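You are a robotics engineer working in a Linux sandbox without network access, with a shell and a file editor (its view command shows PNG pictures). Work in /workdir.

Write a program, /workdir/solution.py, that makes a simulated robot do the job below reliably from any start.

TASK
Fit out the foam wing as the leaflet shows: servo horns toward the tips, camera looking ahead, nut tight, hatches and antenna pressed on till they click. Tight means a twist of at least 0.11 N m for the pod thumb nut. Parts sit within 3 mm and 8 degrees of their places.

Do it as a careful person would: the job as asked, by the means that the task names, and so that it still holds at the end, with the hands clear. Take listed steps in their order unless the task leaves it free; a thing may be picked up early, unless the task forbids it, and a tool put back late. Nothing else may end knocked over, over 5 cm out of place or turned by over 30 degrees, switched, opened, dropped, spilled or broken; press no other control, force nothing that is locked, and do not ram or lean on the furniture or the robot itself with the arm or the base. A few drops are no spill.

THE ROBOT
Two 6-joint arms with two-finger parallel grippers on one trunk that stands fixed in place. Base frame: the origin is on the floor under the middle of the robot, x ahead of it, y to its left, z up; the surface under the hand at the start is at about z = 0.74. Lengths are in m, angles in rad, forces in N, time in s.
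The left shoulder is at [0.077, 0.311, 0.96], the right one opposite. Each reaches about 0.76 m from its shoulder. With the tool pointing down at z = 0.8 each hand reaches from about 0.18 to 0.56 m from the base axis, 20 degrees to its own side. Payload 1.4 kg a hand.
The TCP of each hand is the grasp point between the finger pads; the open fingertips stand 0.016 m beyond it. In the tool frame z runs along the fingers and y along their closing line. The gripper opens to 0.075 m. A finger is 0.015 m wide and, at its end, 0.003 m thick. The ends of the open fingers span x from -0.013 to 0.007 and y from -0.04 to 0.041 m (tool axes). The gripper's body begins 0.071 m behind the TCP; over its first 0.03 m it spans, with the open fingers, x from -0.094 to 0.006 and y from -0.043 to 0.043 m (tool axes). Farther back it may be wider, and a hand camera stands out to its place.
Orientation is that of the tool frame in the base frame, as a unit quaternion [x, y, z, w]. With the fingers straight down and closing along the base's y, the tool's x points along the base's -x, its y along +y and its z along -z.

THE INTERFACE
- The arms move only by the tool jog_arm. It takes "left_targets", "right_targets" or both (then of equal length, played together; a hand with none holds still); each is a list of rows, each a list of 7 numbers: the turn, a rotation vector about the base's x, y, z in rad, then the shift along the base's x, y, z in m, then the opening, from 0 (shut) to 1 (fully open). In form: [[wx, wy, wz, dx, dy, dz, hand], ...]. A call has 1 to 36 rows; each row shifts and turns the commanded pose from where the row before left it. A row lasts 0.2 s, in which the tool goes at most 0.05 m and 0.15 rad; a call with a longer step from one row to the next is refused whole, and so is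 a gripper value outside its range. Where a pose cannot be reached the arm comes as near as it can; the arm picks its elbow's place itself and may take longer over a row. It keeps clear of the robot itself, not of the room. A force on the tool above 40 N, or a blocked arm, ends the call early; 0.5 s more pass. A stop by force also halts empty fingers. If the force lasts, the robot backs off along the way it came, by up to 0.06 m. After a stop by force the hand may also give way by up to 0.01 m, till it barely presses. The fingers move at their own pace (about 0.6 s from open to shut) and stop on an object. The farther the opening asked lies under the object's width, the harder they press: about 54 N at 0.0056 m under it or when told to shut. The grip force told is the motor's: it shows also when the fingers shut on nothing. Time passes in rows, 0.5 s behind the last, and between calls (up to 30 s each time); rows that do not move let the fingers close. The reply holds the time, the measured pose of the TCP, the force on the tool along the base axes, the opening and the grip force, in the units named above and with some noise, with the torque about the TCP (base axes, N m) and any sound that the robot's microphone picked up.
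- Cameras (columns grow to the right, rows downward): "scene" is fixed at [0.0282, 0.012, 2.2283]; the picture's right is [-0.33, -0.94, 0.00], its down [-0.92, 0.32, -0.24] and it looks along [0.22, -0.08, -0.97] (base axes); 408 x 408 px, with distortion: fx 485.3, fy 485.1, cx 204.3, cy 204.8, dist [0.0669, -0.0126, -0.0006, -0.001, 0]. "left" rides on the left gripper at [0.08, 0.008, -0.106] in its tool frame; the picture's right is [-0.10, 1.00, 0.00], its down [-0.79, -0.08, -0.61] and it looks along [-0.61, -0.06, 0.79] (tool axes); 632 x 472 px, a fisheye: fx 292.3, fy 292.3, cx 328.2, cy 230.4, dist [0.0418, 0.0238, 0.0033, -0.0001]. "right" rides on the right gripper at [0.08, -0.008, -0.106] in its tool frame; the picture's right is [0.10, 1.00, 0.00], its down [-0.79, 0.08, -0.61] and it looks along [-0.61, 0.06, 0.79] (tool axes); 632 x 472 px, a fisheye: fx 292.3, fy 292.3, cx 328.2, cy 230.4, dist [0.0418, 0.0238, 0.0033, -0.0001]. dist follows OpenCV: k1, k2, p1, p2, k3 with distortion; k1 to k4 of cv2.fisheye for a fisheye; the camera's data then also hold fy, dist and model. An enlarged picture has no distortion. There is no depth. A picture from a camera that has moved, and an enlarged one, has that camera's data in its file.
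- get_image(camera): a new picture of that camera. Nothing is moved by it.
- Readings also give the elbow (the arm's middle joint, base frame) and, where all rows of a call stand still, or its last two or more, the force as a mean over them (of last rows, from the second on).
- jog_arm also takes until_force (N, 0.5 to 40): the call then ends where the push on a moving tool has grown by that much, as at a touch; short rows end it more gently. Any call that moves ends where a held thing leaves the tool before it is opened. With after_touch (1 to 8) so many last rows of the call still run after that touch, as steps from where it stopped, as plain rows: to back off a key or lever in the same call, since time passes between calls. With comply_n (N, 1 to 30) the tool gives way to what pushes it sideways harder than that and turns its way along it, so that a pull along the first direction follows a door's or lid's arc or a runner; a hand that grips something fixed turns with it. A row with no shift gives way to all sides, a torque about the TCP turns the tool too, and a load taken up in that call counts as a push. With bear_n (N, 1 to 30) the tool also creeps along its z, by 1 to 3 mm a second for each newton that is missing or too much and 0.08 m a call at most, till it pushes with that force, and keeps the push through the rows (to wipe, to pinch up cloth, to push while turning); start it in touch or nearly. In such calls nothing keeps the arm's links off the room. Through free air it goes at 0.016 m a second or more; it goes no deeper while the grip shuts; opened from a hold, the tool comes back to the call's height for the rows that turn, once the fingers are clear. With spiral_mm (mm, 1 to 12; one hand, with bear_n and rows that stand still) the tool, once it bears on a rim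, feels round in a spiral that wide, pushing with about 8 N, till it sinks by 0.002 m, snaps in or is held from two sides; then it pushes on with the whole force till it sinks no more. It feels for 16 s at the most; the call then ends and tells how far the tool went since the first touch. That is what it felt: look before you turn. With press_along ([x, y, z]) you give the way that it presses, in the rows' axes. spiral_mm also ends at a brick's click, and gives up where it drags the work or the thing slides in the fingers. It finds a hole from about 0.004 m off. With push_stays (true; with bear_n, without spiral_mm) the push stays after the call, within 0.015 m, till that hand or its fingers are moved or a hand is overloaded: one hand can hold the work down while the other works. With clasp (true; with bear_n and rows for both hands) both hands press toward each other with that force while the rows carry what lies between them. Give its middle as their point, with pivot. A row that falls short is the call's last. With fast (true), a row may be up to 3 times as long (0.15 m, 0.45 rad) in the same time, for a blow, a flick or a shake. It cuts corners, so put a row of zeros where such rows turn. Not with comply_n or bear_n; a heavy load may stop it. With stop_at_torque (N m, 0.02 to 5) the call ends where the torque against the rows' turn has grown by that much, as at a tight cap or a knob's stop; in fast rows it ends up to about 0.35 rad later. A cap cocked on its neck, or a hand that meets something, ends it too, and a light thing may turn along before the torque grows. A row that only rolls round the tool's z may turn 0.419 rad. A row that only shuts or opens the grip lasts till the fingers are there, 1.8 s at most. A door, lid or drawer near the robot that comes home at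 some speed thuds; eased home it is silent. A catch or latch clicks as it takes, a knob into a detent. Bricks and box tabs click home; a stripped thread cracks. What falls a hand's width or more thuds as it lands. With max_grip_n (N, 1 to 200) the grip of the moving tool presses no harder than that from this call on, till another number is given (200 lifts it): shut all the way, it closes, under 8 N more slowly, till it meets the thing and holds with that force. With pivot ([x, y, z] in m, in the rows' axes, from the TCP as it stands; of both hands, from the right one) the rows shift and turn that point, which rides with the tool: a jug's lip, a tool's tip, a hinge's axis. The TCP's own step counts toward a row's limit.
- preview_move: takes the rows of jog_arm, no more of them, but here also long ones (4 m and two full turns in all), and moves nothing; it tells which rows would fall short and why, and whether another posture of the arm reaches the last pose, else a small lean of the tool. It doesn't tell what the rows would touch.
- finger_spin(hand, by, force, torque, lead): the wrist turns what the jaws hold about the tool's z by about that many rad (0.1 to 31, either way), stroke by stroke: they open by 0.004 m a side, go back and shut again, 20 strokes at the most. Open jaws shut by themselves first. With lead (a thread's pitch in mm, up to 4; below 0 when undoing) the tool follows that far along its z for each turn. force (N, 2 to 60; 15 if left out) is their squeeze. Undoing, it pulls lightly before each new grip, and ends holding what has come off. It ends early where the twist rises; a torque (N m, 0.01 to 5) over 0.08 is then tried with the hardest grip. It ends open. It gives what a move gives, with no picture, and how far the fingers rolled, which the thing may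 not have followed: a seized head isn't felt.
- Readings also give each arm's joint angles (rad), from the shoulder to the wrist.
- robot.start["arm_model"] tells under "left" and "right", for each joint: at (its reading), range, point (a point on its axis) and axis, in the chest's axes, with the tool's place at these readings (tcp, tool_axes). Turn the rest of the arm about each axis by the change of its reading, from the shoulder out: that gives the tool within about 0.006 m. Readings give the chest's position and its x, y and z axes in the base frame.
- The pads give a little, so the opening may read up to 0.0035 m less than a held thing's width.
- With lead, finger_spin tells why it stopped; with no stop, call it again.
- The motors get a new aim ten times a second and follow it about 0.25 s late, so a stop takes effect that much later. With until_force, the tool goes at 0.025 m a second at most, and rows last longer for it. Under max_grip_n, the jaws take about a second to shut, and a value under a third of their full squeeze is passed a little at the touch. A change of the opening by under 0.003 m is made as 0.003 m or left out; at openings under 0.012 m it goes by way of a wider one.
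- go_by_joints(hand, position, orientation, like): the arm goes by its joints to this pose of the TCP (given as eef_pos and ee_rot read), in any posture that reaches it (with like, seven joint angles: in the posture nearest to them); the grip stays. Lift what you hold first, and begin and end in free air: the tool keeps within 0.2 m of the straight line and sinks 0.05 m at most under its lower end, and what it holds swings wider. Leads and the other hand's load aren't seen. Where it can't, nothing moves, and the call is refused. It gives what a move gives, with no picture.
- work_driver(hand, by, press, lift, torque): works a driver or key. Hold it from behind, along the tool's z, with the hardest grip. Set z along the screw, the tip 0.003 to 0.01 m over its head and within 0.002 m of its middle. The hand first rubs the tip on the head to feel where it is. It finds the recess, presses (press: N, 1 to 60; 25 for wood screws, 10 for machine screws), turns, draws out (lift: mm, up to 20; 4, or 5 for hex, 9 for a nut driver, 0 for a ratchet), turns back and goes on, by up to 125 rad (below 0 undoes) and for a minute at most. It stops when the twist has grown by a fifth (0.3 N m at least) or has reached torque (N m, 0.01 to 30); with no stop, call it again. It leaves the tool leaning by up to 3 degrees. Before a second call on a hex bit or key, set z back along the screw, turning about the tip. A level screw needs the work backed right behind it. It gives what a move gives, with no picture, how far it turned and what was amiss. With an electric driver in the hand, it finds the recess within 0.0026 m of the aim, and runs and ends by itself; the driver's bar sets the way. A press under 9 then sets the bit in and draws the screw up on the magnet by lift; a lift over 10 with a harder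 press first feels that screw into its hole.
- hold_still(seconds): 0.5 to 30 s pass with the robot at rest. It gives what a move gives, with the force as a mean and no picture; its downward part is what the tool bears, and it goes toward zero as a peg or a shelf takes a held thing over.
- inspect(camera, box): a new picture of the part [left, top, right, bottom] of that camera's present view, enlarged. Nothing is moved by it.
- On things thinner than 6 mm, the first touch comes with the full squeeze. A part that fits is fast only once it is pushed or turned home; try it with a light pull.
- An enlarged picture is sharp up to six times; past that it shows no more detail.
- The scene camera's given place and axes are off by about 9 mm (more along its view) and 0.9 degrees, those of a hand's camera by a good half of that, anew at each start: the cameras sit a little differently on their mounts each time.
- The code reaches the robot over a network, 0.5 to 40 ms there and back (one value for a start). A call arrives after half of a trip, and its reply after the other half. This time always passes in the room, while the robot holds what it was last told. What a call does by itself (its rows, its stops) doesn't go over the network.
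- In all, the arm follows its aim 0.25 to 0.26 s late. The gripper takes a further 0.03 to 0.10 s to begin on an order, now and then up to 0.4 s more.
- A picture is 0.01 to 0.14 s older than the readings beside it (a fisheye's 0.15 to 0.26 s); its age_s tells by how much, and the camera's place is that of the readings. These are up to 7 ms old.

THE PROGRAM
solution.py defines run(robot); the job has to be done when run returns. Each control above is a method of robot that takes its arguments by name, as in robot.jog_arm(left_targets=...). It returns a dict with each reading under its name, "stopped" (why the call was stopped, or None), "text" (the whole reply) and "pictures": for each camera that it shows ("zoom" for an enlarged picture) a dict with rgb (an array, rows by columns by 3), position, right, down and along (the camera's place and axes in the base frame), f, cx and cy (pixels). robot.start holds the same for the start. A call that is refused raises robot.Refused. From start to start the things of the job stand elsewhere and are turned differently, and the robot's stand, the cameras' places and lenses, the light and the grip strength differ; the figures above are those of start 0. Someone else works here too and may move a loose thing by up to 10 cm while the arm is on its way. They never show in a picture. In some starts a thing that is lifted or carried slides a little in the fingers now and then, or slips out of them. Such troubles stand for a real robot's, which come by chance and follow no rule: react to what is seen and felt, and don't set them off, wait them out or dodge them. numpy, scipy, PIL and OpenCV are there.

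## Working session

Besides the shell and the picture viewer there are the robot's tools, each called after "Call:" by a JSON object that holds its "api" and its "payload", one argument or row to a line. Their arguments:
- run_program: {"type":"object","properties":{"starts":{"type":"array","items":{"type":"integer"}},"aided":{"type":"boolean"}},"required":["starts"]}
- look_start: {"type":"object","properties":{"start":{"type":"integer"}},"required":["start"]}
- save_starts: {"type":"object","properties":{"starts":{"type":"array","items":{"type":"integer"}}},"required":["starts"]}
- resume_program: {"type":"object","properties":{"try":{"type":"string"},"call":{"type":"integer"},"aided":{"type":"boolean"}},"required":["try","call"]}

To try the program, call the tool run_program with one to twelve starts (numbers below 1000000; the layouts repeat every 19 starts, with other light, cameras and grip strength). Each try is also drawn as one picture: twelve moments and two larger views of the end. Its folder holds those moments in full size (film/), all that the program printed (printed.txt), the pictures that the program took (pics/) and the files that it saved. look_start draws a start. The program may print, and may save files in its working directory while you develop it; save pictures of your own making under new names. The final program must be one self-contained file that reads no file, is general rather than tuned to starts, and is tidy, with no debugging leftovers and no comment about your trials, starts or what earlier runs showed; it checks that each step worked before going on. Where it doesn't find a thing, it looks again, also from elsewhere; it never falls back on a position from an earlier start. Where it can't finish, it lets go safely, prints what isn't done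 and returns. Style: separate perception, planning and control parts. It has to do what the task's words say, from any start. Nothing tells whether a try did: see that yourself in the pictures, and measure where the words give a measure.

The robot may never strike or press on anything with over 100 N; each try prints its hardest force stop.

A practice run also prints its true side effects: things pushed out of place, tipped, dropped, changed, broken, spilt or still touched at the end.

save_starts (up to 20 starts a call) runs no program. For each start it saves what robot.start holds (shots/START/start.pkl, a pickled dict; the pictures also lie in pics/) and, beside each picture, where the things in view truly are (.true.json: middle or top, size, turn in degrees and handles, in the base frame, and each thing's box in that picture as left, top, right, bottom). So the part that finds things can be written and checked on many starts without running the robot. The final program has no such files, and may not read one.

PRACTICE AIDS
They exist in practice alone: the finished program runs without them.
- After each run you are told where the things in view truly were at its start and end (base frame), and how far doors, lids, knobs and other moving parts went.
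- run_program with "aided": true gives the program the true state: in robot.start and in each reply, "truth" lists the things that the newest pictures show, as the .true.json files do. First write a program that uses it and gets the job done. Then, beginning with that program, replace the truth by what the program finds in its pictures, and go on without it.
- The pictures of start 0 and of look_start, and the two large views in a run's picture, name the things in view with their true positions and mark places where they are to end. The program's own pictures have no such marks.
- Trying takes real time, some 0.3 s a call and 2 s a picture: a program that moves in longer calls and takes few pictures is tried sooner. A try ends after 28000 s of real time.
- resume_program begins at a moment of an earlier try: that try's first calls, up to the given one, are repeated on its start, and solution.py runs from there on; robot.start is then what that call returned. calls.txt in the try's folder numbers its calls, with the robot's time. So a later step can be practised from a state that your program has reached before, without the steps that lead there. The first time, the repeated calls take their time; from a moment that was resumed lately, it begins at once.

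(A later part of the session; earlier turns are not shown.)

```bash
cd /workdir; cat src/i_plan.py
```

```text
# ======================================================================================
# Planning: grasps, ways to bring a part to its seat, routes and viewpoints
# ======================================================================================

RAISES = np.array([0, 4, 9, 16, 26, 40.0])      # heights over a grasp at which the hand must be free
LEAST_ROOM = 1.2
CRUISE_ROOM = 25.0
LEAST_MARGIN = 0.07


@dataclass
class Grasps:
    """Poses of the tool in a part's frame that share their orientation, each with a cost."""
    tools: np.ndarray
    costs: np.ndarray
    width: float


def grasps_toward(kind, grip, closing, approach):
    """Grasps of a pair of faces from one direction, at several places and depths."""
    rotation = np.array([np.cross(closing, approach), closing, approach]).T
    size = np.array(grip.high, float) - grip.low
    narrow = np.sort(np.delete(size, grip.axis))[0]
    spans = [[low + length / 2] if axis == grip.axis else np.arange(low + 0.25, low + length, 0.5)
             for axis, (low, length) in enumerate(zip(grip.low, size))]
    face = np.stack(np.meshgrid(*spans), -1).reshape(-1, 3) @ rotation
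    sections, spare = np.array(FINGER_SECTIONS)[::-1].T, max(np.ptp(face[:, 0]) - 11, 0) / 2
    tools, costs = [], []
    for aside in np.linspace(-spare, spare, 2 * min(math.ceil(spare / 4), 3) + 1) + face[:, 0].mean():
        x = face[:, 0] - aside - 1
        first = face[np.abs(x + 1) < 4, 2].min()
        for bite in (3, 4.5, 6, 8, 11, 15):
            z = face[:, 2] - first - bite + TIP
            held = face[(z < TIP) & (z > -5) & (x < 5) & (x > np.interp(z, sections[0], sections[1]))]
            depth = min(len(held) / 4 / min(narrow, 12), bite)
            if depth > 2.4:
                lever = np.linalg.norm((held.mean(0) - kind.centre @ rotation)[::2])
                tools.append(pose(rotation @ (aside + 1, face[0, 1], first + bite - TIP), rotation))
                costs.append(0.6 * (5 / depth) ** 2 + lever / kind.shape.extent * 0.5)
    free = kind.shape.clearance(carried(np.array(tools), hand_spheres(size[grip.axis] + 1)[:, :3]).reshape(-1, 3))
    free = (free.reshape(len(tools), -1) - hand_spheres(0)[:, 3]).min(1) > 0
    order = [number for number in np.argsort(costs) if free[number]]
    return Grasps(np.array(tools)[order], np.array(costs)[order], size[grip.axis]) if order else None


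@functools.lru_cache(maxsize=None)
def grasp_families(name):
    """All grasps of a kind of part, less those that only repeat another one by its symmetry."""
    kind, families = KINDS[name], []
    for grip, sign, angle in itertools.product(kind.grips, (1, -1), np.arange(24) * 15 * DEG):
        closing = sign * np.eye(3)[grip.axis]
        approach = turn(closing, angle)[:3, :3] @ np.roll(closing, 1)
        repeats = any(np.allclose((symmetry @ family.tools[0])[:3, 1:3].T, (closing, approach), atol=0.01)
                      for symmetry in kind.symmetries[1:] for family in families)
        if not repeats and (family := grasps_toward(kind, grip, closing, approach)):
            families.append(family)
    return families


def raised(tools, heights, way=Z):
    """The poses moved along a direction by each of the heights; this adds an axis to the stack."""
    result = np.repeat(tools[..., None, :, :], len(heights), -3)
    result[..., :3, 3] += np.outer(heights, way)
    return result


def way_out(tool):
    """The steepest direction in which open fingers slide off a part."""
    return unit(Z - tool[2, 1] * tool[:3, 1])


@dataclass
class Hold:
    """How a hand takes or leaves a part at one place."""
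    hand: str
    frame: np.ndarray       # the part's pose
    symmetry: np.ndarray    # the turn of the part that the grasp refers to
    grasp: np.ndarray
    width: float
    opening: float
    short: float = 0.0      # how far over its pose the part is let go

    @property
    def tool(self):
        return shift(0, 0, self.short) @ self.frame @ self.symmetry @ self.grasp


@dataclass
class Carry:
    """One way of a part: to a seat, or else to a stop on the table."""
    cost: float = np.inf
    take: Hold = None
    leave: Hold = None
    seat: Seat = None


class Site:
    """Rates the grasps with which a hand can take or leave a part in a given pose."""

    def __init__(self, calibration, hand, kind, families, frame, obstacles, taking, seat=None, least_room=LEAST_ROOM):
        self.calibration, self.hand, self.kind, self.families = calibration, hand, kind, families
        self.frame, self.obstacles, self.taking, self.seat, self.least_room = frame, obstacles, taking, seat, least_room
        self.most_tilt = (5 if seat and seat.fit == "thread" else 80) * DEG
        self.rated = {}
        frames = frame @ np.array(kind.symmetries)
        self.bounds = self.reach_cost(frames[:, None] @ np.array([family.tools[0] for family in families]), 0.1)
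        self.bound = self.bounds.min(0)

    def reach_cost(self, tools, leniency=0.0):
        margin = self.calibration.margin(self.hand, raised(tools, RAISES[[0, -1]])).min(-1) + leniency
        tilt, skew_grip = np.arccos(np.clip(-tools[..., 2, 2], -1, 1)), np.abs(tools[..., 2, 1])
        cost = 0.8 * (tilt / (45 * DEG)) ** 2 + 40 * np.maximum(0.3 - margin, 0) ** 2 + 2 * skew_grip
        return np.where((margin > LEAST_MARGIN * self.least_room / LEAST_ROOM) & (skew_grip < 0.6) & (tilt < self.most_tilt), cost, np.inf)

    def options(self, width):
        """The (opening, height of letting go, cost) to choose from."""
        if self.taking:
            return [(max(width + 2 * slack, 12), 0, 0) for slack in (4.5, 2.8)]
        spare = self.seat.caught if self.seat else 0
        return [(max(width + 4, 12), short, 0.5 * short / max(spare, 1)) for short in np.linspace(0, spare, 1 + math.ceil(spare / 1.8))]

    def rate(self, number):
        """For each grasp of a family its cost here and the hold that has this cost."""
        if number not in self.rated:
            family = self.families[number]
            costs, holds = np.full(len(family.tools), np.inf), [None] * len(family.tools)
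            for index in np.argsort(self.bounds[:, number])[:8]:
                if self.bounds[index, number] + 0.3 >= costs.min():
                    break
                symmetry = self.kind.symmetries[index]
                for opening, short, extra in self.options(family.width):
                    tools = shift(0, 0, short) @ self.frame @ symmetry @ family.tools
                    cost = self.reach_cost(tools) + extra
                    cost[cost < costs] += self.room_cost(tools[cost < costs], opening, family.width)
                    for better in np.flatnonzero(cost < costs):
                        costs[better] = cost[better]
                        holds[better] = Hold(self.hand, self.frame, symmetry, family.tools[better], family.width, opening, short)
            self.rated[number] = costs, holds
        return self.rated[number]

    def room_cost(self, tools, opening, width):
        if not len(tools):
            return 0
        kinematics = self.calibration.kinematics[self.hand]
        room = self.obstacles.room_for_arm(kinematics, tools, opening, 4)
        if (free := room > self.least_room).any():
            sweep = raised(tools[free], RAISES[1:], way_out(tools[0]))
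            room[free] = np.minimum(room[free], self.obstacles.room_for_arm(kinematics, sweep, opening, 4).min(-1))
        room = np.minimum(room, (opening - width) / 2) if self.taking else room
        return np.where(room > self.least_room, (4 - room) ** 2 / 7, np.inf)

    def least(self, number):
        return (self.rate(number)[0] + self.families[number].costs).min()


def best_carry(source, target, limit=np.inf):
    """The cheapest carry from one site to another that costs less than `limit`."""
    best = Carry(limit)
    bounds = source.bound + target.bound + [family.costs[0] for family in source.families]
    for number in np.argsort(bounds):
        if bounds[number] >= best.cost:
            break
        if source.least(number) + target.bound[number] < best.cost:
            (take_costs, takes), (leave_costs, leaves) = source.rate(number), target.rate(number)
            costs = take_costs + leave_costs + source.families[number].costs
            if costs.min() < best.cost:
                best = Carry(costs.min(), takes[costs.argmin()], leaves[costs.argmin()], target.seat)
    return best if best.take else Carry()


def cheapest(carries):
    return min(carries, key=lambda carry: carry.cost, default=Carry())


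class Planner:
    """Chooses hands, grasps, stops and routes for the scene as it is known."""
    DETOUR = 2.5        # what setting a part down on the way costs

    def __init__(self, scene):
        self.scene, self.calibration = scene, scene.calibration

    def obstacles(self, *left_out, wing=None):
        return Obstacles(self.scene.furniture(wing) + self.scene.lying(*left_out, wing=wing))

    def sites(self, part, frame, obstacles, taking, seat=None):
        return [Site(self.calibration, hand, part.kind, grasp_families(part.name), frame, obstacles, taking, seat) for hand in HANDS]

    def plan(self, part, seat):
        """The first carry of the cheapest way to bring a lying part to its seat."""
        obstacles = self.obstacles(part)
        sources = self.sites(part, self.scene.where(part), obstacles, True)
        targets = self.sites(part, self.scene.wing @ seat.frame, obstacles, False, seat)
        best = cheapest(map(best_carry, sources, targets))
        if best.cost > 2 * self.DETOUR:
            best = cheapest([best, self.by_way_of_stop(part, seat, sources, targets, best.cost - self.DETOUR)])
        return best

    def still_fits(self, part, hold):
        """A planned hold, moved to where the part has now been seen; None if the fingers have no room there."""
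        frame = self.scene.where(part)
        frame = frame @ nearest_symmetry(part.kind, frame, hold.frame)
        moved = Hold(hold.hand, frame, hold.symmetry, hold.grasp, hold.width, hold.opening)
        sweep = raised(moved.tool, RAISES, way_out(moved.tool))
        room = self.obstacles(part).room_for_arm(self.calibration.kinematics[hold.hand], sweep, hold.opening, 4).min()
        distance, angle = gap(frame, hold.frame)
        reached = self.calibration.margin(hold.hand, moved.tool) > LEAST_MARGIN / 2
        return moved if distance < 15 and angle < 12 * DEG and reached and room > LEAST_ROOM / 3 else None

    def leaving(self, part, width, frame, obstacles, seat=None):
        """The (cost, hold) with which a part, as it is now held, can be left in a pose."""
        family = Grasps(inv(part.frame)[None], np.zeros(1), width)
        costs, holds = Site(self.calibration, part.bearer, part.kind, [family], frame, obstacles, False, seat, -0.5).rate(0)
        return costs[0], holds[0]

    def put_aside(self, part, width):
        """A hold with which a part, as it is now held, can be set down somewhere; or None."""
        obstacles = self.obstacles()
        choices = [self.leaving(part, width, frame, obstacles) + (extra,) for frame, extra in self.table_stops(part, obstacles, 3)]
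        return min(choices, key=lambda choice: choice[0] + 3 * choice[2], default=(0, None))[1]

    def table_stops(self, part, obstacles, count):
        """Poses in which a part can be set down on the table, each with a cost."""
        kind = part.kind
        return [(kind.resting(down, angle * DEG, *spot), 0 if down[2] < -0.99 else 0.5)
                for spot in self.free_spots(part, obstacles)[:count] for down in kind.rests[part.name == "fin":]
                for angle in np.arange(0, 360 / (kind.turns if abs(down[2]) > 0.99 else 1), 22.5)]

    def free_spots(self, part, obstacles):
        """Places on the table between the things, where both arms reach well."""
        corners = np.vstack([apply(frame, shape.corners) for shape, frame in self.scene.furniture() if shape is not SHELF])
        hull = ConvexHull(corners[corners[:, 2] < TABLE + 30, :2]).equations
        spots = table_grid(TABLE + 0.0, 15).reshape(-1, 3)
        spots = spots[(spots[:, :2] @ hull[:, :2].T + hull[:, 2]).max(1) < 10]
        radius = np.linalg.norm((part.kind.shape.corners - part.kind.spot)[:, :2], axis=1).max() + 12
        rings = np.vstack([circle(0, 0, 6, share * radius, 16) for share in (0.3, 0.65, 1)])
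        spots = spots[obstacles.room(spots[:, None] + rings, 0, 5) > 4.9]
        reach = np.max([np.linalg.norm(spots - kinematics.base, axis=1) for kinematics in self.calibration.kinematics.values()], 0)
        chosen = []
        for spot in spots[np.argsort(reach + 3 * np.maximum(270 - spots[:, 0], 0))]:
            if len(chosen) < 8 and all(np.linalg.norm(spot - other) > 55 for other in chosen):
                chosen.append(spot)
        return chosen

    def by_way_of_stop(self, part, seat, sources, targets, limit):
        """A carry to a stop from which one more carry leads to the seat.  A fin, which does not stand
        by itself, can stop in the other fin's socket."""
        obstacles = self.obstacles(part)
        stops = [(frame, extra + 3 * (part.name == "fin"), None) for frame, extra in self.table_stops(part, obstacles, 8)]
        stops += [(self.scene.wing @ other.frame, 0, other) for other in SEATS if other.kind == part.name == "fin"
                  and other is not seat and all(fitted.seat is not other for fitted in self.scene.parts)]
        least = [[np.array([site.least(number) if bound < 6 else np.inf for number, bound in enumerate(site.bound)])
                  for site in ends] for ends in (sources, targets)]
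        ranked = []
        for frame, extra, socket in stops:
            sites = self.sites(part, frame, obstacles, False, socket)
            bound = sum(min((costs + site.bound).min() for costs, site in zip(ends, sites)) for ends in least)
            ranked.append((bound + extra, extra, sites))
        best = Carry(limit)
        for bound, extra, sites in sorted(ranked, key=lambda stop: stop[0])[:25]:
            if bound + 0.4 >= best.cost:
                break
            first = cheapest(map(best_carry, sources, sites))
            if first.take:
                onward = zip(self.sites(part, sites[0].frame, obstacles, True), targets)
                first.cost += extra + cheapest(best_carry(*ends, best.cost - first.cost) for ends in onward).cost
                best = cheapest([best, first])
        return Carry(best.cost + self.DETOUR, best.take, best.leave, best.seat) if best.take else Carry()

    def touch(self, point):
        """A hand and a pose of its tool, as upright as can be, whose shut fingertips lie on a point; or None."""
        obstacles, best = self.obstacles(), (np.inf, None)
        for hand, kinematics in self.calibration.kinematics.items():
            bearing = math.atan2(*(point - kinematics.base)[1::-1])
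            turns = list(itertools.product((0, 12, 24, 36, 48), range(-90, 91, 30)))
            tools = np.array([shift(*point) @ turn(Z, bearing) @ turn(Y, -tilt * DEG) @ turn(Z, roll * DEG) @ DOWNWARD @ shift(0, 0, -TIP)
                              for tilt, roll in turns])
            margin = self.calibration.margin(hand, raised(tools, RAISES[[0, -1]])).min(-1)
            room = obstacles.room_for_arm(kinematics, raised(tools, [9.0])[:, 0], 0, 7)
            costs = np.array([(tilt / 24) ** 2 + abs(roll) / 150 for tilt, roll in turns]) + 40 * np.maximum(0.3 - margin, 0) ** 2
            costs = np.where((margin > LEAST_MARGIN) & (room > 5), costs, np.inf)
            best = min(best, (costs.min(), (hand, tools[costs.argmin()])), key=lambda choice: choice[0])
        return best[1]

    def route(self, hand, start, goal, opening, others):
        """Poses that lead a hand and its load from start to goal clear of everything, or None."""
        kinematics, part = self.calibration.kinematics[hand], self.scene.load(hand)
        obstacles, load = self.obstacles().plus(others), part and (part.kind.shape, part.frame)
        ends = kinematics.angles(np.array([start, goal]))
        choices = [ends[:0]]
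        for level in (TABLE + 110, TABLE + 160, TABLE + 220):
            lifted = np.array([shift(0, 0, max(level - end[2, 3], 0)) @ end for end in (start, goal)])
            choices.append(np.clip(kinematics.angles(lifted), *(kinematics.limits + (0.08, -0.08)).T))
        hub = kinematics.angles(shift(*kinematics.base + (340, 0, 0)) @ DOWNWARD)
        hubs = np.where([True, False, False, False, False, True], ends, hub)
        choices += [np.array([choices[2][0], *hubs, choices[2][1]]), hubs]
        best = (-np.inf, None)
        for vias in choices:
            corners = np.vstack([ends[0], vias, ends[1]])
            angles = np.vstack([corners[:1]] + [np.linspace(a, b, math.ceil(np.abs(b - a).max() / 0.05) + 1)[1:]
                                                for a, b in zip(corners, corners[1:])])
            tools = kinematics.tool(angles)
            room = obstacles.room_for_arm(kinematics, tools, opening, CRUISE_ROOM, load)
            along = np.r_[0, np.cumsum(np.linalg.norm(np.diff(tools[:, :3, 3], axis=0), axis=1))]
            needed = np.minimum(min(room[0], 0.6 * room[0]) + 0.15 * along, 0.6 * room[-1] + 0.15 * (along[-1] - along))
            spare = (room - np.minimum(needed, CRUISE_ROOM - 1)).min()
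            if spare >= 0:
                return np.array([*tools[1:-1], goal])
            if room.min() >= min(room[0], room[-1], 6) and spare > best[0]:
                best = spare, np.array([*tools[1:-1], goal])
        return best[1]

    def viewpoint(self, hand, target, distance, others, used=(), along=-Z):
        """A pose from which the hand's camera sees a point, about along the given direction and unlike
        the views used so far."""
        kinematics, mount = self.calibration.kinematics[hand], self.calibration.mounts[hand]
        bearing = math.atan2(*(target - kinematics.base)[1::-1])
        tools, costs = [], []
        for swing, pitch, slant in itertools.product(np.arange(-125, 126, 25), (-80, -60, -40, -20, 0, 15), (20, 40)):
            rotation = (turn(Z, bearing + swing * DEG) @ turn(Y, pitch * DEG) @ DOWNWARD)[:3, :3]
            sight = rotation @ (-math.sin(slant * DEG), 0, math.cos(slant * DEG))
            tools.append(pose(target - distance * sight - rotation @ mount[:3, 3], rotation))
            alike = max((math.exp(-(np.linalg.norm(sight - other) / 0.45) ** 2) for other in used), default=0)
            costs.append(4 * (1 - sight @ along) + abs(swing) / 250 + abs(pitch) / 100 + 3 * alike)
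        tools, part = np.array(tools), self.scene.load(hand)
        room = self.obstacles().plus(others).room_for_arm(kinematics, tools, FULL_OPENING, CRUISE_ROOM,
                                                          part and (part.kind.shape, part.frame))
        costs = np.where((self.calibration.margin(hand, tools) > 0.1) & (room >= CRUISE_ROOM), costs, np.inf)
        return (costs.min(), tools[costs.argmin()]) if np.isfinite(costs.min()) else (np.inf, None)

    def parking(self, hand):
        """Where a hand waits, out of the other's way."""
        return shift(*self.calibration.kinematics[hand].base) @ turn(Z, SIDE[hand] * 45 * DEG) @ shift(290, 0, 0) @ DOWNWARD
```

```bash
cd /workdir; cat src/g_scene.py
```

```text
# ======================================================================================
# Perception: what is known of the scene
# ======================================================================================


@dataclass(eq=False)
class Part:
    name: str                   # of its kind
    bearer: str = None          # a hand, or the wing or tray that it lies on or near; None while it is not found
    frame: np.ndarray = None    # its pose in the bearer's frame
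    score: float = 0.0          # how well it has been seen where it is
    seat: Seat = None           # where it has been put in
    lost_at: np.ndarray = None  # where it was last known to be
    blank: list = field(default_factory=list)       # the directions of its faces that showed no lettering
    oriented: bool = False      # whether it is known which face has the lettering

    @property
    def kind(self):
        return KINDS[self.name]

    @property
    def lies(self):
        return self.bearer is not None and self.bearer not in HANDS


def camera_pose(shot):
    left, _, right = np.linalg.svd(np.array([shot["right"], shot["down"], shot["along"]], float).T)
    return pose(np.array(shot["position"]) * 1000, left @ right)


def tool_pose(reply, hand):
    return pose(np.array(reply[f"{hand}_eef_pos"]) * 1000, Rotation.from_quat(reply[f"{hand}_ee_rot"]).as_matrix())


PADS = shift(0, 0, TIP - 4)                     # where the fingers pinch a part
IN_PLANE = np.array([1, 0, 1, 0, 1, 0])         # the ways in which a part can slip between them
SLIPS = [np.array([x, 0, z, 0, angle * DEG, 0]) for x, z in ((0, 0), (0, 5), (-5, 0), (5, 0))
         for angle in (0, -12, 12, -25, 25, -40, 40)]


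def slipped(frame, slip):
    return PADS @ from_step(slip) @ inv(PADS) @ frame


def held_doubt(frame, slide, swing):
    """The covariance of a held part's pose, to which the pads leave little freedom across them."""
    carry = adjoint(inv(frame) @ PADS)
    return carry @ spread((slide, 0.7, slide), (1.2, swing, 1.2)) @ carry.T


def nearest_symmetry(kind, frame, other):
    """The turn of a part in one pose that brings it nearest to another pose."""
    return min(kind.symmetries, key=lambda symmetry: gap(frame @ symmetry, other)[1])


def askew(kind, seat, home):
    """A part's pose in its seat, and those in which it is stuck on the way there."""
    low, high = kind.shape.low, kind.shape.high
    yield home
    yield shift(0, 0, seat.rim / 2) @ home
    yield shift(0, 0, seat.rim) @ home
    for foot, axis in (((low[0], 0, 0), -Y), ((high[0], 0, 0), Y), ((0, low[1], 0), X), ((0, high[1], 0), -X)):
        for share in (1, 0.5):
            angle = min(share * seat.rim / np.abs(np.cross(axis, Z) @ (high - low)), 0.5)
            yield home @ shift(*foot) @ turn(axis, angle) @ shift(*-np.array(foot))


class Scene:
    """Where the wing, the trays, the leaflet and the parts are."""

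    def __init__(self, calibration, nominal_mounts):
        self.calibration, self.nominal_mounts = calibration, nominal_mounts
        self.parts = [Part(seat.kind) for seat in SEATS]
        self.balance = {}
        self.leaflet = None
        self.wing_seen = False      # whether the latest view bore out the wing's place

    @property
    def wing(self):
        return self.calibration.place("wing")

    def where(self, part, wing=None):
        """The pose of a lying part, with the wing where it is or in the given pose."""
        return (wing if wing is not None and part.bearer == "wing" else self.calibration.place(part.bearer)) @ part.frame

    def lay(self, part, frame):
        """Notes that a part lies in this pose."""
        middle = apply(frame, part.kind.shape.middle)
        on_wing = self.floor(middle) > TABLE + TRAY_FLOOR or not self.trays()
        part.bearer = "wing" if on_wing else min(self.trays(), key=lambda pair: gap(pair[1], frame)[0])[0].name
        part.frame = inv(self.calibration.place(part.bearer)) @ frame

    def lose(self, part, point):
        part.bearer, part.seat, part.score, part.lost_at = None, None, 0.0, point

    def load(self, hand):
        return next((part for part in self.parts if part.bearer == hand), None)

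    def lying(self, *left_out, wing=None):
        """The (shape, pose) of the parts that lie about or sit in the wing."""
        return [(part.kind.shape, self.where(part, wing)) for part in self.parts if part.lies and part not in left_out]

    def trays(self):
        return [(tray, self.calibration.place(tray.name)) for tray in TRAYS.values() if tray.name in self.calibration.known]

    def furniture(self, wing=None):
        """The (shape, pose) of all that is not a part."""
        things = [(SHELF, np.eye(4))] + [(tray.body, frame) for tray, frame in self.trays()]
        things += [(WING_BODY, self.wing if wing is None else wing)] if "wing" in self.calibration.known else []
        return things + ([(LEAFLET, self.leaflet)] if self.leaflet is not None else [])

    def floor(self, point):
        """The height of what a part near this point would lie on."""
        for _, frame in self.trays():
            if np.all(np.abs(apply(inv(frame), point)[:2]) < TRAY.high[:2]):
                return TABLE + TRAY_FLOOR
        above = apply(inv(self.wing), (*point[:2], TABLE + 100))
        return TABLE + 100 - min(WING_BODY.entries(above, -Z[None]).min(), 100)

    def blockers(self, point, radius, *left_out):
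        return [(shape, frame, 1) for shape, frame in self.lying(*left_out)
                if np.linalg.norm(apply(frame, shape.middle) - point) < radius + shape.extent]

    def observe(self, hand, shots, opening, others):
        """Makes a view of a hand's pictures and corrects the calibration by the wing and the trays in it.
        `others` are the (shape, pose) of the other arm."""
        read = camera_pose(shots[-1]) @ inv(self.nominal_mounts[hand])
        self.calibration.travel(hand, read)
        camera = self.calibration.camera(hand, read)
        blockers = [(fingers(round(opening)), inv(self.calibration.mounts[hand]), 1)]
        blockers += [(shape, inv(camera) @ frame, 3) for shape, frame in others if (inv(camera) @ frame)[2, 3] > 60]
        view = View([Picture(shot, self.balance.get(hand, (1, 1, 1))) for shot in shots], camera, blockers, hand, read)
        if part := self.load(hand):
            self.follow_load(view, part)
        self.wing_seen = "wing" in self.calibration.known and self.register(view, "wing", WING)
        for tray, _ in self.trays():
            self.register(view, tray.name, TRAY)
        return view

    def register(self, view, name, shape):
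        """Fits the wing or a tray where it is thought to be; tells whether it is there."""
        frame = self.calibration.place(name)
        doubt = 4 * self.calibration.doubt(view.hand, view.read, frame, name) + spread(1, 0.3)
        error = math.sqrt(np.trace(doubt[:3, :3]) + np.trace(doubt[3:, 3:]) * 100 ** 2)
        reaches = [reach for reach in (12, 6) if reach < 1.5 * error] + [3, 1.5, 1]
        fit = view.fit(shape, frame, doubt, reaches, self.blockers(frame[:3, 3], shape.extent))
        if fit.seen < 120 or fit.support < 0.55:
            return False
        self.calibration.learn(view.hand, view.read, name, inv(view.camera) @ fit.frame, fit.information)
        view.camera = self.calibration.camera(view.hand, view.read)
        return True

    def find_anew(self, view, name, side=0):
        """Searches a view for the wing, or for a tray on one side of it, without regard to where it was."""
        shape = WING if name == "wing" else TRAY
        frame, _ = search_wing(view) if name == "wing" else search_tray(view, self.wing, side)
        fit = view.fit(shape, frame, spread(12, 3), (12, 6, 3, 1.5), self.blockers(frame[:3, 3], shape.extent))
        if fit.seen < 500 or fit.support < 0.6:
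            return False
        self.calibration.put(name, fit.frame)
        self.calibration.learn(view.hand, view.read, name, inv(view.camera) @ fit.frame, fit.information)
        view.camera = self.calibration.camera(view.hand, view.read)
        return True

    def follow_load(self, view, part):
        """Measures how a hand holds its part."""
        mount = self.calibration.mount(view.hand)

        def fit_from(slip, slide, swing, reaches):
            guess = slipped(part.frame, slip)
            return fit_shape(view.pictures, part.kind.shape, inv(mount) @ guess, held_doubt(guess, slide, swing), reaches, view.blockers)

        fit = fit_from(np.zeros(6), *((0.2, 0.2) if part.kind.thin else (1.5, 3)), (2.5, 1.2, 0.7))
        if fit.support < part.score - 0.08 and not part.kind.thin:
            other = max((fit_from(slip, 3, 8, (4, 2.5, 1.2, 0.7)) for slip in SLIPS), key=lambda fit: fit.support)
            fit = other if other.support > fit.support + 0.05 else fit
        part.score = fit.support
        if fit.support > 0.4:
            part.frame = mount @ fit.frame
        view.blockers.append((part.kind.shape, inv(mount) @ part.frame, 1.5))

    def watch_load(self, view, part, tool):
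        """Measures from the side how far a thin part in the other hand has slipped; tells whether it showed."""
        view = View(view.pictures, view.camera, [entry for entry in view.blockers if entry[0] is not part.kind.shape])
        blockers = self.blockers(tool[:3, 3], 120) + [(WING_BODY, self.wing, -1)]
        best = Fit(None, None)
        for slip in SLIPS:
            guess = slipped(part.frame, slip)
            fit = view.fit(part.kind.shape, tool @ guess, held_doubt(guess, 3, 6), (5, 3, 1.5, 0.8), blockers)
            best = fit if fit.support > best.support + 0.03 else best
            if best.support > 0.75:
                break
        if best.support < 0.5:
            return False
        part.frame = slipped(part.frame, as_step(inv(PADS) @ inv(tool) @ best.frame @ inv(part.frame) @ PADS) * IN_PLANE)
        return True

    def locate(self, view, part, slack=16):
        """Finds a lying part anew near where it is thought to be; tells whether it is there."""
        kind, before = part.kind, self.where(part)
        point = apply(before, kind.spot)
        rest = view.behind(self.lying(part, *[other for other in self.parts if not other.seat]))
        score, frame = settle_on_edges(rest, kind, before)
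        if score < max(CERTAIN, part.score - 0.03) or not part.oriented:
            other = identify(rest, kind, point, self.floor(point), slack, thorough=True)
            score, frame = other if other[0] > score + 0.02 else (score, frame)
        if score < LIKELY:
            return False
        self.take_in(part, score, frame)
        self.read_lettering(view, part)
        return True

    def review(self, view, part):
        """Corrects the poses of the loose parts around a part."""
        for other in self.parts:
            if other.lies and other is not part and not other.seat and gap(self.where(other), self.where(part))[0] < 130:
                frame, seen = self.where(other), view.behind(self.lying(other))
                if seen.colours(apply(frame, other.kind.shape.corners)[None])[1].mean() > 0.7:
                    score, frame = settle_on_edges(seen, other.kind, frame)
                    if score > SURE:
                        self.lay(other, frame)

    def take_in(self, part, score, frame):
        """Notes a part's pose.  Of the poses that look alike, it keeps the one that it has had, if any."""
        kind = part.kind
        alike = [frame @ a @ b for a in kind.lookalikes for b in kind.symmetries] if part.lies else []
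        same = [other for other in alike if max(gap(other, self.where(part)) * np.array([1, 60])) < 15]
        if same:
            frame = min(same, key=lambda other: gap(other, self.where(part))[1])
        else:
            part.blank, part.oriented = [], False
        part.score = score
        self.lay(part, frame)

    def read_lettering(self, view, part):
        """Tells from a close view which of the poses that look alike is the true one, as far as it shows."""
        if part.oriented or not part.kind.lettering:
            part.oriented = True
            return
        frames = [self.where(part) @ other for other in part.kind.lookalikes]
        view = view.behind(self.lying(part))
        contrasts = [lettering_contrast(view, part.kind, frame) for frame in frames]
        part.blank += [frame[:3, 2] for frame, contrast in zip(frames, contrasts) if contrast is not None and contrast < PRINT]
        printed = [frame for frame, contrast in zip(frames, contrasts) if contrast is not None and contrast >= PRINT]
        left = printed or [frame for frame in frames if all(frame[:3, 2] @ other < 0.8 for other in part.blank)] or frames[:1]
        self.lay(part, max(left, key=lambda frame: frame[2, 2]))
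        part.oriented = len(left) == 1

    def check_seat(self, view, part):
        """Measures how a part lies at its seat.  Gives its height over the seat and its lean, or None."""
        kind, seat = part.kind, part.seat
        home = self.wing @ seat.frame @ nearest_symmetry(kind, seat.frame, part.frame)
        blockers, best = self.blockers(home[:3, 3], 80, part), Fit(None, None)
        for guess in askew(kind, seat, home):
            buried = (WING_BODY, self.wing, -1.0)
            fit = view.fit(kind.shape, guess, resting_doubt(kind, guess, 1.5, 1.5, 2, 4), (2.5, 1.5, 0.8), blockers + [buried])
            best = fit if fit.support > best.support + 0.04 and fit.seen > 20 else best
            if best.support > 0.85:
                break
        if best.support < 0.5 or colour_score(view, kind, best.frame) < 0.1:
            return None
        part.frame, part.score = inv(self.wing) @ best.frame, best.support
        return apply(best.frame, kind.shape.middle)[2] - apply(home, kind.shape.middle)[2], math.acos(min(best.frame[:3, 2] @ home[:3, 2], 1))

    def search(self, view, parts, around):
        """Looks for parts in a view: in the trays' holders first, then wherever their colours show,
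        beginning near the point `around`."""
        for tray, place in self.trays():
            for name, frame in tray.holders:
                part = min((part for part in parts if part.name == name), key=lambda part: part.score, default=None)
                if part and all(gap(other, place @ frame)[0] > 12 for _, other in self.lying()):
                    score, found = settle_on_edges(view, part.kind, place @ frame, self.blockers(place[:3, 3], 200))
                    if gap(found, place @ frame)[0] < 6 and score + 0.15 > max(LIKELY, part.score):
                        self.take_in(part, score + 0.15, found)
        grid = table_grid(TABLE + 14, 2.0)
        features, shown = top_view(view, TABLE + 14, 2.0)
        shown &= table_outline((features, shown))
        favour = 1 / (1 + (np.linalg.norm(grid[..., :2] - around[:2], axis=-1) / 220) ** 4)
        for part in sorted(parts, key=lambda part: part.kind.colour in ("black", "white", "gold")):
            if part.score > SURE:
                continue
            rest = view.behind(self.lying(part, *[other for other in self.parts if other.score < SURE and not other.seat])
                               + ([(LEAFLET, self.leaflet)] if self.leaflet is not None else []))
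            lookalikes = rest.behind(self.lookalikes(part.kind.colour))
            top = features, shown & lookalikes.unblocked(apply(inv(view.camera), grid))
            for spot in colour_spots(top, 2.0, part.kind, favour, 4):
                point = np.r_[spot, TABLE + 14]
                score, frame = identify(rest, part.kind, point, self.floor(point), max(9, 0.2 * part.kind.spot_size[2]))
                if score > max(LIKELY, part.score):
                    self.take_in(part, score, frame)
                if part.score > SURE:
                    break

    def lookalikes(self, colour):
        """The (shape, pose) of the furniture that shows this colour itself."""
        labels = [(TRAY_LABEL, frame) for _, frame in self.trays()] if colour == "white" else []
        return labels + ([(WING_BODY, self.wing)] if colour in ("white", "black", "orange") else [])
```

```bash
cd /workdir; sed -n '/^@dataclass/,$p' src/c_catalogue.py | head -230
```

```text
@dataclass
class Grip:
    """Two opposite faces to hold a part by, given by the box between them."""
    axis: int               # the fingers close along this axis of the part
    low: tuple
    high: tuple


class Kind:
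    """A kind of part.  It is the same after a turn of 360 / `turns` degrees about z, and also upside
    down if it is reversible.  `lettering` gives the half sizes of the print on its top.  A thin part
    shows only its edge to the camera of the hand that holds it."""

    def __init__(self, shape, colour, turns, grips, lettering=None, reversible=False, thin=False, tray="left"):
        self.shape, self.colour, self.turns, self.grips = shape, colour, turns, grips
        self.lettering, self.thin, self.tray = lettering, thin, tray
        self.symmetries = [turn(Z, 2 * np.pi * step / turns) for step in range(turns)]
        if reversible:
            self.symmetries += [shift(0, 0, shape.high[2]) @ turn(Y, np.pi) @ other for other in self.symmetries]
        square = abs(2 * shape.high[0] - shape.high[2]) < 2
        self.lookalikes = [shift(*shape.middle) @ turn(Y, angle * DEG) @ shift(*-shape.middle)
                           for angle in range(0, 360 if lettering else 1, 90 if square else 180)]
        coloured = np.vstack([solid.corners for solid in shape.solids if solid.colour == colour])
        self.spot, self.spot_size = (coloured.min(0) + coloured.max(0)) / 2, np.sort(np.ptp(coloured, axis=0) + 2)
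        hull = ConvexHull(shape.corners).equations
        volumes = [np.prod(np.ptp(solid.corners, axis=0) + 2 * solid.radius) for solid in shape.solids]
        self.centre = np.average([solid.corners.mean(0) for solid in shape.solids], 0, volumes)
        heights = -(hull @ np.r_[self.centre, 1])
        self.rests = [-Z]       # the directions of the part that can point down
        for down in (X, -X, Y, -Y, Z):
            for _ in range(8):
                face = (heights / np.maximum(hull[:, :3] @ down, 1e-9)).argmin()
                down = hull[face, :3]
            if heights[face] < 3 * heights.min() and all(
                    symmetry[:3, :3] @ down @ rest < 0.9 for rest in self.rests for symmetry in self.symmetries):
                self.rests.append(down)

    def resting(self, down, angle, x, y, floor):
        """The pose with `down` pointing down, turned by an angle, and with its coloured spot above (x, y)."""
        axis = np.cross(down, -Z)
        frame = turn(Z, angle) @ turn(unit(axis) if axis @ axis > 1e-9 else Y, math.acos(np.clip(-down[2], -1, 1)))
        spot = apply(frame, self.spot)
        return shift(x - spot[0], y - spot[1], floor - apply(frame, self.shape.corners)[:, 2].min()) @ frame


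def box_grips(length, width, height, inset):
    """The pairs of faces of a block, with edges rounded by `inset`, that fit between the fingers."""
    low, high = np.array([-length / 2, -width / 2, 0]), np.array([length / 2, width / 2, height])
    return [Grip(axis, low + inset * (1 - way), high - inset * (1 - way)) for axis, way in enumerate(np.eye(3))
            if (high - low)[axis] < FULL_OPENING - 9]


def plain_kind(length, width, height, colour, radius, lettering):
    return Kind(Shape([block(length, width, 0, height, colour, radius)]), colour, 2,
                box_grips(length, width, height, radius), lettering)


WING = make_wing()
WING_BODY = make_wing_body()
TRAY = make_tray()
TRAY_LABEL = Shape([box(-143, -131, -50, 50, 0, TRAY_FLOOR, "white")], spacing=50)
LEAFLET = make_leaflet()
SHELF = Shape([box(-200, 160, -425, 425, 843, 895, "black")], spacing=1000)      # the robot's own, in the base frame
KINDS = {
    "spar": Kind(Shape([block(5, 220, 0, 12, "black", 0.8)], spacing=2.5), "black", 2,
                 [Grip(0, (-2.5, -10, 0.8), (2.5, 10, 11.2)), Grip(2, (-1.7, -10, 0), (1.7, 10, 12))], reversible=True, thin=True, tray="right"),
    "servo": Kind(make_servo(), "blue", 1, box_grips(23, 24, 12.1, 1)),
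    "battery": plain_kind(70, 34, 24, "yellow", 2.5, (22, 3.5)),
    "autopilot": plain_kind(26, 36, 16, "green", 0.9, (4.5, 11)),
    "receiver": plain_kind(14, 28, 15, "white", 0.8, (3, 5)),
    "motor driver": plain_kind(15, 36, 15, "red", 3.1, (2, 11)),
    "transmitter": Kind(make_transmitter(), "purple", 4, box_grips(28, 28, 10, 1)),
    "satellite": Kind(Shape([block(24, 24, 0, 13, "black", 1), block(18.1, 18.1, 12, 17, "tan", 0.4)]), "black", 4,
                      box_grips(24, 24, 13, 1)),
    "pod": Kind(make_pod(), "crimson", 1, [Grip(1, (29, -10.9, 4), (32.5, 10.9, 29))]),
    "nut": Kind(Shape([lathe([(9.3, 0), (9.3, 10)], "teal"), lathe([(2.2, 9), (2.2, 10.05)], "black", sides=8, outline=False)],
                      [Marking(circle(0, 0, 10, 2.25, 10), "hollow")], 1.2), "teal", 24,
                [Grip(1, (-1, -9.3, 0), (1, 9.3, 10))], reversible=True, tray="right"),
    "tail hatch": Kind(make_hatch(64, 16, "black"), "black", 2, [Grip(1, (-29, -27, 0), (29, 27, 11))], tray="right"),
    "nose hatch": Kind(make_hatch(114, 19, "orange"), "orange", 2, [Grip(1, (-54, -27, 0), (54, 27, 14))], tray="right"),
    "antenna": Kind(make_antenna(), "gold", 24, [Grip(1, (-1, -8.8, 31), (1, 8.8, 42.5))], tray="right"),
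    "camera": Kind(make_camera(), "teal", 1, [Grip(1, (-3, -11.5, 10), (8, 11.5, 21.2))]),
    "fin": Kind(make_fin(), "orange", 1, [Grip(1, (18, -2, 46), (36, 2, 77)), Grip(1, (-20, -2, 14), (29, 2, 32)),
                                         Grip(0, (-29.8, -2, 0), (29.8, 2, 21))], thin=True),
}


@dataclass
class Tray:
    name: str
    body: Shape
    holders: list       # the kinds of part that it has holders for, each with its pose in the tray


TRAYS = {
    "left": Tray("gear tray", make_tray_body([(19.7, -61.9, 23, 5, 16), (101.7, -61.9, 23, 5, 16), (81.9, 20.1, 2, 2, 12)]),
                 [("fin", shift(19.7, -61.9, TRAY_FLOOR)), ("fin", shift(101.7, -61.9, TRAY_FLOOR)),
                  ("pod", shift(81.9, 20.1, TRAY_FLOOR))]),
    "right": Tray("hatch tray", make_tray_body([(-82, 67.9, 10, 5.5, 12), (98, 67.9, 10, 5.5, 12), (35, -59, 2.5, 2.5, 12)]),
                  [("spar", shift(8, 67.9, TRAY_FLOOR) @ turn(Z, np.pi / 2))]),
}


@dataclass(eq=False)
class Seat:
    """A part's place in the wing.  Coming down, the part first touches at the height `rim` over its
    place.  Below the height `caught` it is surely in and may be let go."""
    name: str
    kind: str
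    frame: np.ndarray
    rim: float
    caught: float
    fit: str = "pocket"


def deck_pocket(name, kind, x, floor):
    return Seat(name, kind, shift(x, 0, floor), DECK - floor, min(DECK - floor - 2.8, 7))


def panel_pocket(name, kind, x, y, floor, angle=0.0):
    half, steps = KINDS[kind].shape.high[0] + 0.5, np.linspace(-1, 1, 5)
    rims = [wing_top(x + half * a, y + half * b).max() - floor for a, b in ((steps, 1), (steps, -1), (1, steps), (-1, steps))]
    return Seat(name, kind, shift(x, y, floor) @ turn(Z, angle), max(rims), min(rims) - 2.8)


SEATS = [
    Seat("spar", "spar", shift(20, 0, 12), DECK - 12, 8),
    panel_pocket("left servo", "servo", 63, 122, 6, np.pi),
    panel_pocket("right servo", "servo", 63, -122, 6),
    deck_pocket("battery", "battery", -61.1, 12.2),
    deck_pocket("autopilot", "autopilot", 46.9, 19.2),
    deck_pocket("radio receiver", "receiver", -7, 19.2),
    deck_pocket("motor driver", "motor driver", 75.1, 19.2),
    panel_pocket("video transmitter", "transmitter", -11, -72, 13),
    panel_pocket("satellite receiver", "satellite", -11, 72, 13),
    Seat("motor pod", "pod", shift(STUD_X, 0, DECK), 11.8, 3, "stud"),
    Seat("thumb nut", "nut", shift(STUD_X, 0, DECK + 3.5), 8.3, 7, "thread"),
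    Seat("tail hatch", "tail hatch", shift(59, 0, DECK), 9, 3.5, "click"),
    Seat("nose hatch", "nose hatch", shift(-47, 0, DECK), 11, 3.5, "click"),
    Seat("antenna", "antenna", shift(-11, -72, 27), 8, 5, "click"),
    deck_pocket("camera", "camera", -123.2, 17.2),
    Seat("right fin", "fin", shift(79.2, -202, 4), 16, 10),
    Seat("left fin", "fin", shift(79.2, 202, 4), 16, 10),
]
```

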